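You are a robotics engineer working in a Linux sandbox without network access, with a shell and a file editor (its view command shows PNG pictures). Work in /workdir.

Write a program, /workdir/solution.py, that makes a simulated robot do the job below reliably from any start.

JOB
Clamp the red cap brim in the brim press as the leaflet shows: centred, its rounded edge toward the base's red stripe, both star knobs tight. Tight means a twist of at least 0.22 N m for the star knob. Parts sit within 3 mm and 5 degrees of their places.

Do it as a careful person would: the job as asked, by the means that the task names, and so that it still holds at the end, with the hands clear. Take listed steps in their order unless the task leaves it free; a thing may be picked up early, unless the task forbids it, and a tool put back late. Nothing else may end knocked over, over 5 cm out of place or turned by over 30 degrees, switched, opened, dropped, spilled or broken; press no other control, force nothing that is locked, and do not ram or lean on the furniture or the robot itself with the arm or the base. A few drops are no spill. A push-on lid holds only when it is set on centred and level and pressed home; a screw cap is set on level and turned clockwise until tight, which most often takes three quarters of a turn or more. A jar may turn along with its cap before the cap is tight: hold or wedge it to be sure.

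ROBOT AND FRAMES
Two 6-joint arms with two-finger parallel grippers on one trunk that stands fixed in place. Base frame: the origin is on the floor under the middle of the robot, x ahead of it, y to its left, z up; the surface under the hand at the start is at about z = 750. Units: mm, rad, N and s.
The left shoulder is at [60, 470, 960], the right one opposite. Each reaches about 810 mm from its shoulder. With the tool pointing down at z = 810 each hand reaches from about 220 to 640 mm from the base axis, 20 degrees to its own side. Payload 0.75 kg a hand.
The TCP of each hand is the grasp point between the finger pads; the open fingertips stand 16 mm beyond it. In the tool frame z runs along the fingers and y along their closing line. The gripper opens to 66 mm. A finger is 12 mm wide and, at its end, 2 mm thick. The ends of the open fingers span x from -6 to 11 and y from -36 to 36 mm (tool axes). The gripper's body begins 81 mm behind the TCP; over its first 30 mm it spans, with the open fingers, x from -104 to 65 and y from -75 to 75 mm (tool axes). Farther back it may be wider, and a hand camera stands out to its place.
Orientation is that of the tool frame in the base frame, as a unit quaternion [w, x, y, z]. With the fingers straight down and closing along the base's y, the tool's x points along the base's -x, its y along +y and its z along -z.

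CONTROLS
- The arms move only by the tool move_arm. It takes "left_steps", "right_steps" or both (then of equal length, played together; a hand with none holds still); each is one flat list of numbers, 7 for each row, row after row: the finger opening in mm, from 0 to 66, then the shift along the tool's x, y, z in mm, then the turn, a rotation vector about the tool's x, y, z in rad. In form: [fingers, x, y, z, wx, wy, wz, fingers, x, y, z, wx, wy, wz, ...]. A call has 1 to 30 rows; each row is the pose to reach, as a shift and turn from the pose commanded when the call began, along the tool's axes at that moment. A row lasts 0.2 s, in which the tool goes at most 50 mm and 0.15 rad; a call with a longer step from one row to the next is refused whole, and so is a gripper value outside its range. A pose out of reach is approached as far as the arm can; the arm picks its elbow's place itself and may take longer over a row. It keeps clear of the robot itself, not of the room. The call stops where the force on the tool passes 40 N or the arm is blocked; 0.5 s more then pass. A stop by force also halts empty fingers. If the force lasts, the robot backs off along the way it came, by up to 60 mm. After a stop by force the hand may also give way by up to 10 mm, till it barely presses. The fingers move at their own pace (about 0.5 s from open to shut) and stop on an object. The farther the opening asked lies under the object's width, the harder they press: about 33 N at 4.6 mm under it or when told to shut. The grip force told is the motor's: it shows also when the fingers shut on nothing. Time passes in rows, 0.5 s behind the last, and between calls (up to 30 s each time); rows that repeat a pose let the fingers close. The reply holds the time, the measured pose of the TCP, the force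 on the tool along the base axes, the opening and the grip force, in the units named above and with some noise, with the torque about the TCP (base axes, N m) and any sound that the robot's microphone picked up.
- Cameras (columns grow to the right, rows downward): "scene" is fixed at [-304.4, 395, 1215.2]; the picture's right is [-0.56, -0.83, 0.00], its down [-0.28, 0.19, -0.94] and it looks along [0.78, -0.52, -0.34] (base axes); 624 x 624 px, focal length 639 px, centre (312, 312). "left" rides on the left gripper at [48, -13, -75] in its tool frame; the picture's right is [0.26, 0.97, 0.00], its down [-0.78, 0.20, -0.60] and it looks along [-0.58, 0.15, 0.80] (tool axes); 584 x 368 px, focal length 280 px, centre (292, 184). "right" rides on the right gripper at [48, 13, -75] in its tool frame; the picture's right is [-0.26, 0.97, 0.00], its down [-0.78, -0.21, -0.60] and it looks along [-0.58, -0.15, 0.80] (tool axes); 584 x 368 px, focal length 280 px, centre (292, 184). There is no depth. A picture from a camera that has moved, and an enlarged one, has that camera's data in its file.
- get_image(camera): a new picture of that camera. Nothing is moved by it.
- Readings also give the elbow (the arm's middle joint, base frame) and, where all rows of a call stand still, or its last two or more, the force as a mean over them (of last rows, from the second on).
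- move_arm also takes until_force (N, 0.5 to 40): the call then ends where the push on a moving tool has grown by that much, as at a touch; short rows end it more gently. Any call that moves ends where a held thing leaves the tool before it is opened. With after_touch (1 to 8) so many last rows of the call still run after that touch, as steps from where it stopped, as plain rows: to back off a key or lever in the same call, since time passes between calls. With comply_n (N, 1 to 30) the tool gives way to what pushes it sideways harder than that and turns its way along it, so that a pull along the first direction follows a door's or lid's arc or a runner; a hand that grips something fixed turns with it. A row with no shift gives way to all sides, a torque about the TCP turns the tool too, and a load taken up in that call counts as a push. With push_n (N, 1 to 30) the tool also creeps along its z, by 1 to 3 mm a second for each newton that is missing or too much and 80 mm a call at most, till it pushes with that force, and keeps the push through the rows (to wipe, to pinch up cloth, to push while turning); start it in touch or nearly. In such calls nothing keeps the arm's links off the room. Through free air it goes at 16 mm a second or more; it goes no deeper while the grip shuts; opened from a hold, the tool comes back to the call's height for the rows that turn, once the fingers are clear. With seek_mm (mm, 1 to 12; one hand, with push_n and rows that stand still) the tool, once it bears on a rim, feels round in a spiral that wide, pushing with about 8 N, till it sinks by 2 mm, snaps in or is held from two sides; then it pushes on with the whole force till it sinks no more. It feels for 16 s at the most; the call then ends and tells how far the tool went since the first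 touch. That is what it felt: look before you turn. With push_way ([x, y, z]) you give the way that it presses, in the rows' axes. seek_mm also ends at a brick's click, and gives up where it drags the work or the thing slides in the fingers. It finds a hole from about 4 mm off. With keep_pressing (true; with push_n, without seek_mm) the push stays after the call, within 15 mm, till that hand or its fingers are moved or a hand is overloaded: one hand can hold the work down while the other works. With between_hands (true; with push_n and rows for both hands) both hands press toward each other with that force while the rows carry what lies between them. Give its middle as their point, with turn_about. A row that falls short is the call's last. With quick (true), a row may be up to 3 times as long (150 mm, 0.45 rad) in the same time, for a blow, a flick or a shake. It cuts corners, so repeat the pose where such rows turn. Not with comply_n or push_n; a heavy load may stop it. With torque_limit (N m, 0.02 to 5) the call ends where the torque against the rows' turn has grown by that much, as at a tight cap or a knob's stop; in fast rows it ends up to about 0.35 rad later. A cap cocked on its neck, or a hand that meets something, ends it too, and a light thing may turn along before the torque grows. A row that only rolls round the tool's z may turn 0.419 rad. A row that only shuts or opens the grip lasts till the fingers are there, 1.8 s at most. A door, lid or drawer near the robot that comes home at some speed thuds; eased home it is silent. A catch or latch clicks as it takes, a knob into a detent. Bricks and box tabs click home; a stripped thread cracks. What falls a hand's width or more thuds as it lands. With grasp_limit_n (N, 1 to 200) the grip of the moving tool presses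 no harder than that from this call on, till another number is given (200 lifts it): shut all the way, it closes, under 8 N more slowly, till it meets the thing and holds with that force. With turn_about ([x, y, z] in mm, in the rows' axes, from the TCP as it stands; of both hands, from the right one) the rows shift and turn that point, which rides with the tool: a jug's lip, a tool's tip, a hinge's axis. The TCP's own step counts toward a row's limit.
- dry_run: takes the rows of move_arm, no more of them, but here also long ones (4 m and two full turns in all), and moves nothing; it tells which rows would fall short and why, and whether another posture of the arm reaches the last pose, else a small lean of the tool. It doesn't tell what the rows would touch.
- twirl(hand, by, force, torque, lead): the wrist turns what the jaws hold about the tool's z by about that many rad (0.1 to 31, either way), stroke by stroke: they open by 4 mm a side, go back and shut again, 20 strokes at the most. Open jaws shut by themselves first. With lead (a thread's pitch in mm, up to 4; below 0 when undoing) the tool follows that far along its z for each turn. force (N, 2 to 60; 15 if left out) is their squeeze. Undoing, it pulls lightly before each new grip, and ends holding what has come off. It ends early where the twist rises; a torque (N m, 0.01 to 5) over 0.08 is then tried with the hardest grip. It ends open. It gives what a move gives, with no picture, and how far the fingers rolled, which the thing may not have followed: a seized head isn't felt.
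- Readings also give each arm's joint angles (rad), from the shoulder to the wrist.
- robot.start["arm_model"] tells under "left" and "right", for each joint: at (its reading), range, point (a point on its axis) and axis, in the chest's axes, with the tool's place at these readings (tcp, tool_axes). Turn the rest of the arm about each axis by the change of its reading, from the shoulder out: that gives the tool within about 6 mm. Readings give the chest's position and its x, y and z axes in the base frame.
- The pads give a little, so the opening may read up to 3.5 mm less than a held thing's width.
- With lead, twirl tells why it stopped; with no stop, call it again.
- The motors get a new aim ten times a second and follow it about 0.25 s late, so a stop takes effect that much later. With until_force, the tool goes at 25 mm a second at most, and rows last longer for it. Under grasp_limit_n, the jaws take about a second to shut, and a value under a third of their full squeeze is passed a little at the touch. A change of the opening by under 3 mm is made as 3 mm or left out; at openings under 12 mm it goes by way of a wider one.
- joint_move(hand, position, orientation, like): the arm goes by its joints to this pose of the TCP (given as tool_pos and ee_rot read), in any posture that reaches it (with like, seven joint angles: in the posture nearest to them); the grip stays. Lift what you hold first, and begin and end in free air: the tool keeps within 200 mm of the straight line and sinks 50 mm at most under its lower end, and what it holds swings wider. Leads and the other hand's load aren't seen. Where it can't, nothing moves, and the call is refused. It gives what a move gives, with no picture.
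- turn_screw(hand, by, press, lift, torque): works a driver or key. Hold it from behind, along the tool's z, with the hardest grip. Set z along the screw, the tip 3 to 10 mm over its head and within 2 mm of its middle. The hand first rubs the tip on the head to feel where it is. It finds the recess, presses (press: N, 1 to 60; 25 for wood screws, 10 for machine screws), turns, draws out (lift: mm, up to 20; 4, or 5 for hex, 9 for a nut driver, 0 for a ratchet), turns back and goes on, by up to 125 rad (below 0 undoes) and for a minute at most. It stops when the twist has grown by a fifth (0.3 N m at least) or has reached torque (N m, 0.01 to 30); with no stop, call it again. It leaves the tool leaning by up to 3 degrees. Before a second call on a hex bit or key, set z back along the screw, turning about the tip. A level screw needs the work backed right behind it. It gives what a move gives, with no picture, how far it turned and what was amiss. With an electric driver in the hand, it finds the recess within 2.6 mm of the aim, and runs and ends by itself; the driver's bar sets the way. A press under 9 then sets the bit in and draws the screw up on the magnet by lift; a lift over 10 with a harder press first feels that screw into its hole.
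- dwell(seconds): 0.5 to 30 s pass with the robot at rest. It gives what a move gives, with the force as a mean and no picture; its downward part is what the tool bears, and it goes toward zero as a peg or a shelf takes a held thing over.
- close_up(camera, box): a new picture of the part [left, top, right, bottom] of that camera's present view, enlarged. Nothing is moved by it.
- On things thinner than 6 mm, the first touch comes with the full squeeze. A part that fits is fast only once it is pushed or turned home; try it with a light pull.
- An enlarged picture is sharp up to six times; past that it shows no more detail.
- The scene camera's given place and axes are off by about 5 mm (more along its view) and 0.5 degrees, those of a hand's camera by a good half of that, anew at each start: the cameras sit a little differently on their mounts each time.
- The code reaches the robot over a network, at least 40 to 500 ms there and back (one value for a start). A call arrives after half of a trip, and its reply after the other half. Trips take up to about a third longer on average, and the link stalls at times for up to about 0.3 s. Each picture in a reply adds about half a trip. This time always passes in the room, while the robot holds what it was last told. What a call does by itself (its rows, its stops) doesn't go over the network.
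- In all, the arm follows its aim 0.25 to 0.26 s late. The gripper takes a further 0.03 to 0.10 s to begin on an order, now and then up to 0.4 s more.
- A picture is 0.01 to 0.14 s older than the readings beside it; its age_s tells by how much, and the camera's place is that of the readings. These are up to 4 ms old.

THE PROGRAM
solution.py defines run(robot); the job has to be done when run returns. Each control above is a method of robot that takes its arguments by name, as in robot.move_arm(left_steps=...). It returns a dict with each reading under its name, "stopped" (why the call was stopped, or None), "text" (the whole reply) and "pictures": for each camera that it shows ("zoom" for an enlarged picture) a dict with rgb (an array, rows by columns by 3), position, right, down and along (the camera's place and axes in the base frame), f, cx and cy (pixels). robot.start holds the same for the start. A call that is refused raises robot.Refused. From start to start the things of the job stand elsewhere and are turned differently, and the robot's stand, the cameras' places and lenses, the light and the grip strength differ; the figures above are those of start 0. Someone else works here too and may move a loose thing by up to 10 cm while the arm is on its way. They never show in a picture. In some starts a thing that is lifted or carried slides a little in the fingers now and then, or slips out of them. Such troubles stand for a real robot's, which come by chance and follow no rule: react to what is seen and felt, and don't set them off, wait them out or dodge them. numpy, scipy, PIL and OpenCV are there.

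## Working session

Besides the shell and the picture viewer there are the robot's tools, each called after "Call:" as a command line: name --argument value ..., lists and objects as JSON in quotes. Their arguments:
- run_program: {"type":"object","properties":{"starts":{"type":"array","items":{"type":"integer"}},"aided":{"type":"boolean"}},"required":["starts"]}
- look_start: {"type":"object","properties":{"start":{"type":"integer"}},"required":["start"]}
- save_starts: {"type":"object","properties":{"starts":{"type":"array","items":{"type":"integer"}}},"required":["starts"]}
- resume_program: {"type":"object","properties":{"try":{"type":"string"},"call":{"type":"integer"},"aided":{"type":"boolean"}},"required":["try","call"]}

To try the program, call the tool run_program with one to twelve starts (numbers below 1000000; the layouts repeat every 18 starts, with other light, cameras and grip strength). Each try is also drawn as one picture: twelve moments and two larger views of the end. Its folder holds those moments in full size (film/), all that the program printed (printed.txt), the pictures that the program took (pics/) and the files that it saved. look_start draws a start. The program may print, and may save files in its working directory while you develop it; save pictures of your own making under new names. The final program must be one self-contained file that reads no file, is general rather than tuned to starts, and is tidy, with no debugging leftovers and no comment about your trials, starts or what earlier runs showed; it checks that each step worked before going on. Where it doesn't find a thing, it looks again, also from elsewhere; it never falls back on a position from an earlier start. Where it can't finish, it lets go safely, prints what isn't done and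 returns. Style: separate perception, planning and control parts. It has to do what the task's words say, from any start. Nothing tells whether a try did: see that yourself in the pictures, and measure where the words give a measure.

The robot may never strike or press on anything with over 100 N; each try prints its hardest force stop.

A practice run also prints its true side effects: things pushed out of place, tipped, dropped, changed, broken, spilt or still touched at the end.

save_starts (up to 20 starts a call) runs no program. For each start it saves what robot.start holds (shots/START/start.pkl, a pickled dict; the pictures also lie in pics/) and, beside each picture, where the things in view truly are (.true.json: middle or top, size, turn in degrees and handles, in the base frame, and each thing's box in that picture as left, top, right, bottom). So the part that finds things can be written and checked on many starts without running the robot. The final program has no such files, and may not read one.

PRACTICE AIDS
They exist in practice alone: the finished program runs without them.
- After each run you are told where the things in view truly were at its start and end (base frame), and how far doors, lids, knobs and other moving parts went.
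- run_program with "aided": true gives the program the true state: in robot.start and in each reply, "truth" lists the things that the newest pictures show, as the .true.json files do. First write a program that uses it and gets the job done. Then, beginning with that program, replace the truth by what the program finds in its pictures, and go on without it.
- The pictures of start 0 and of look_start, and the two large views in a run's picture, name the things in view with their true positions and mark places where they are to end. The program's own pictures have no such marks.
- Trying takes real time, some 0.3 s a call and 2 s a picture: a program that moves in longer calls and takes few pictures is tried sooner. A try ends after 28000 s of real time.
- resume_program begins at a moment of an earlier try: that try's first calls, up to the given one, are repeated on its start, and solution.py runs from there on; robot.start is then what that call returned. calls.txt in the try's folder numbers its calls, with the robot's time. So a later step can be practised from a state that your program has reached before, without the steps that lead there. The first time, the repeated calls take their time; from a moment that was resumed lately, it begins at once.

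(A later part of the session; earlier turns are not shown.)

View /workdir/v/a.png

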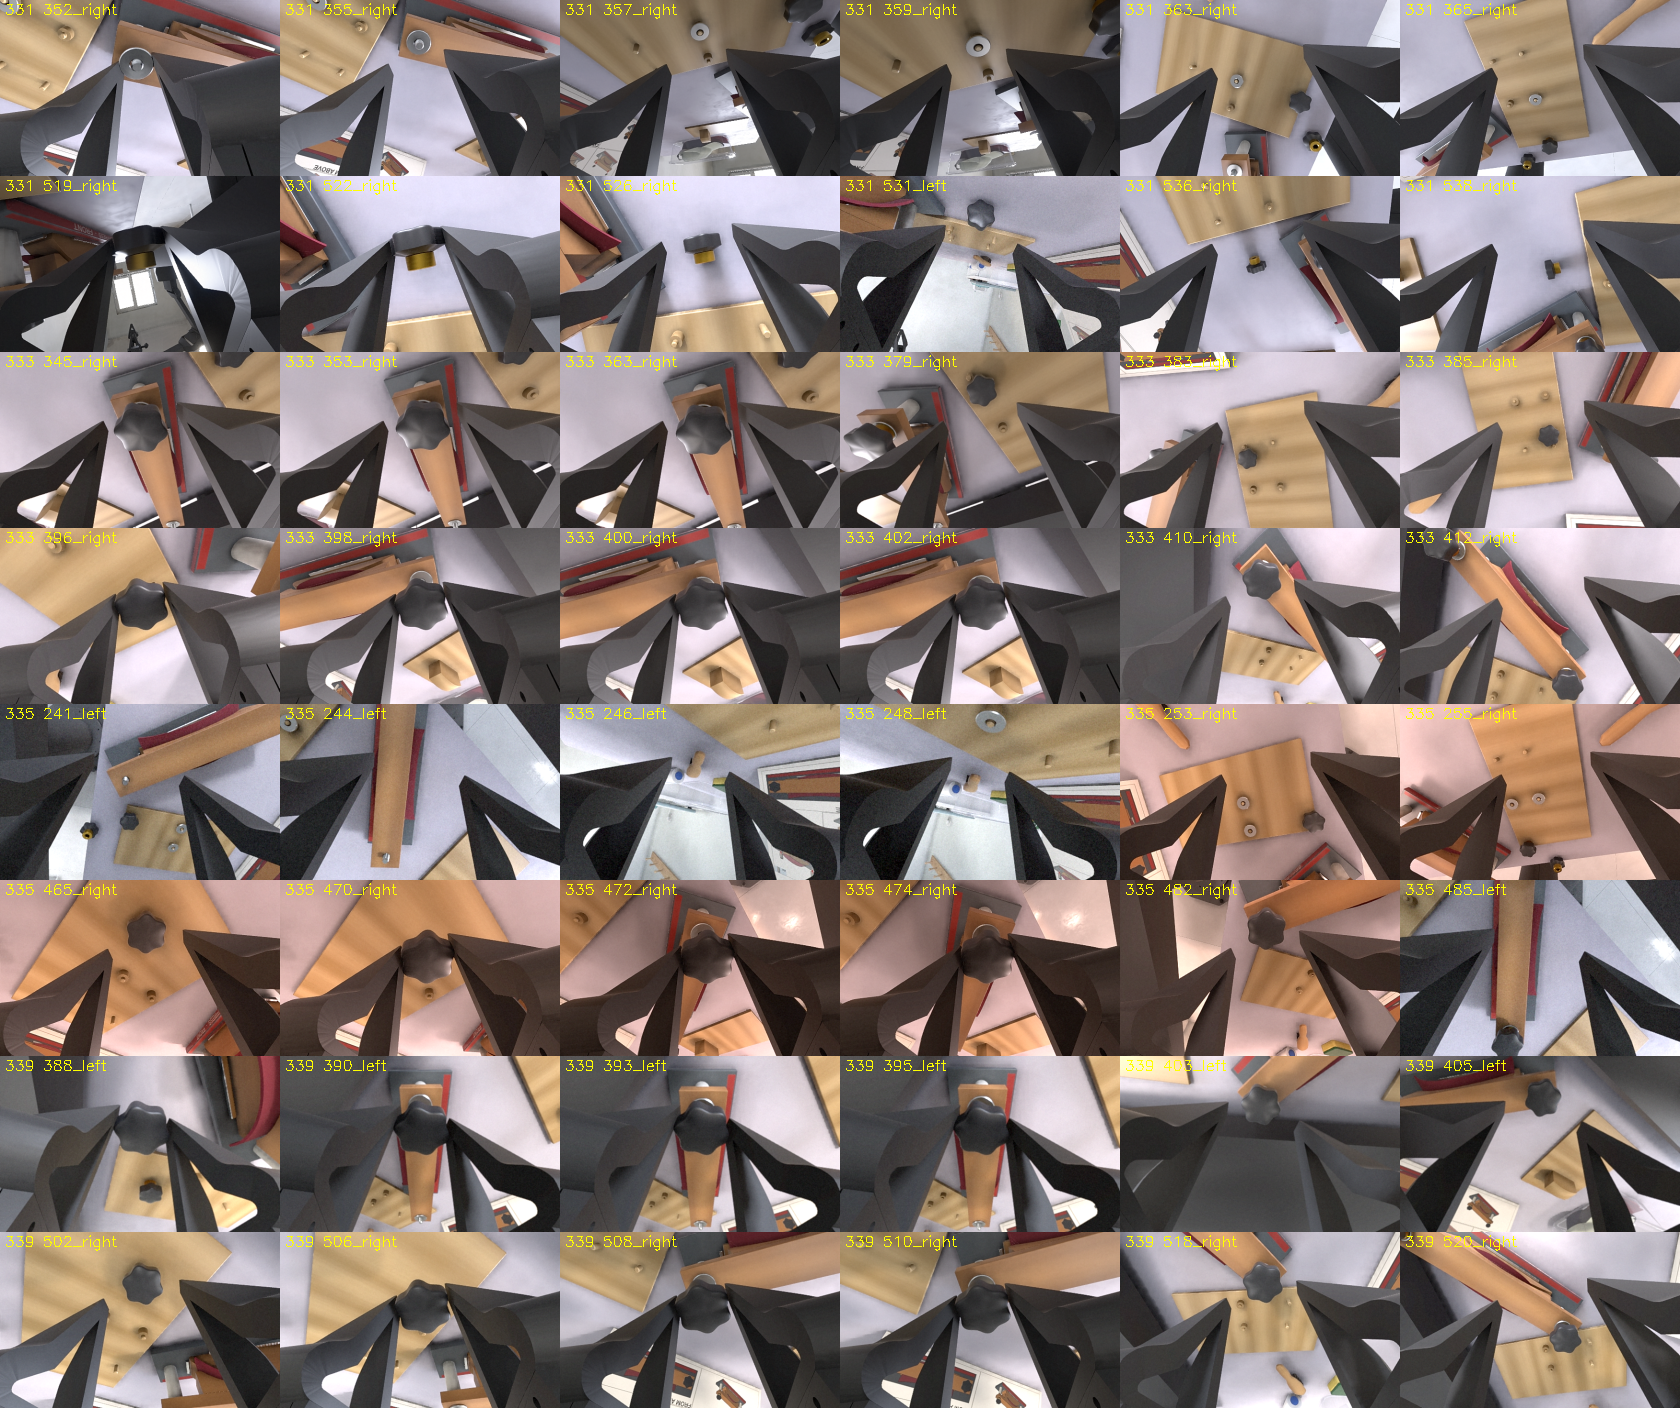

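```bash
cd /workdir; cmp solution.py runs/043_start330/solution.py && echo "identical to the tested file"; grep -n "^import\|^from" solution.py; grep -n "print(" solution.py; grep -n -i "trial\b\|debug\|todo\|earlier run\|layout\|truth\|imwrite\|\.pkl\|\.npy" solution.py; awk 'length>120' solution.py | wc -l
```

```text
identical to the tested file
13:import itertools
14:from contextlib import suppress
15:from dataclasses import dataclass, field, replace
16:from functools import cached_property
18:import cv2
19:import numpy as np
20:from scipy import ndimage
21:from scipy.spatial.transform import Rotation
2704:                print(f"Trouble: {trouble}.")
2911:        print(f"Giving up: {trouble}.")
2914:    print("Not done: " + ", ".join(undone) + "." if undone else "The brim is clamped.")
0
```

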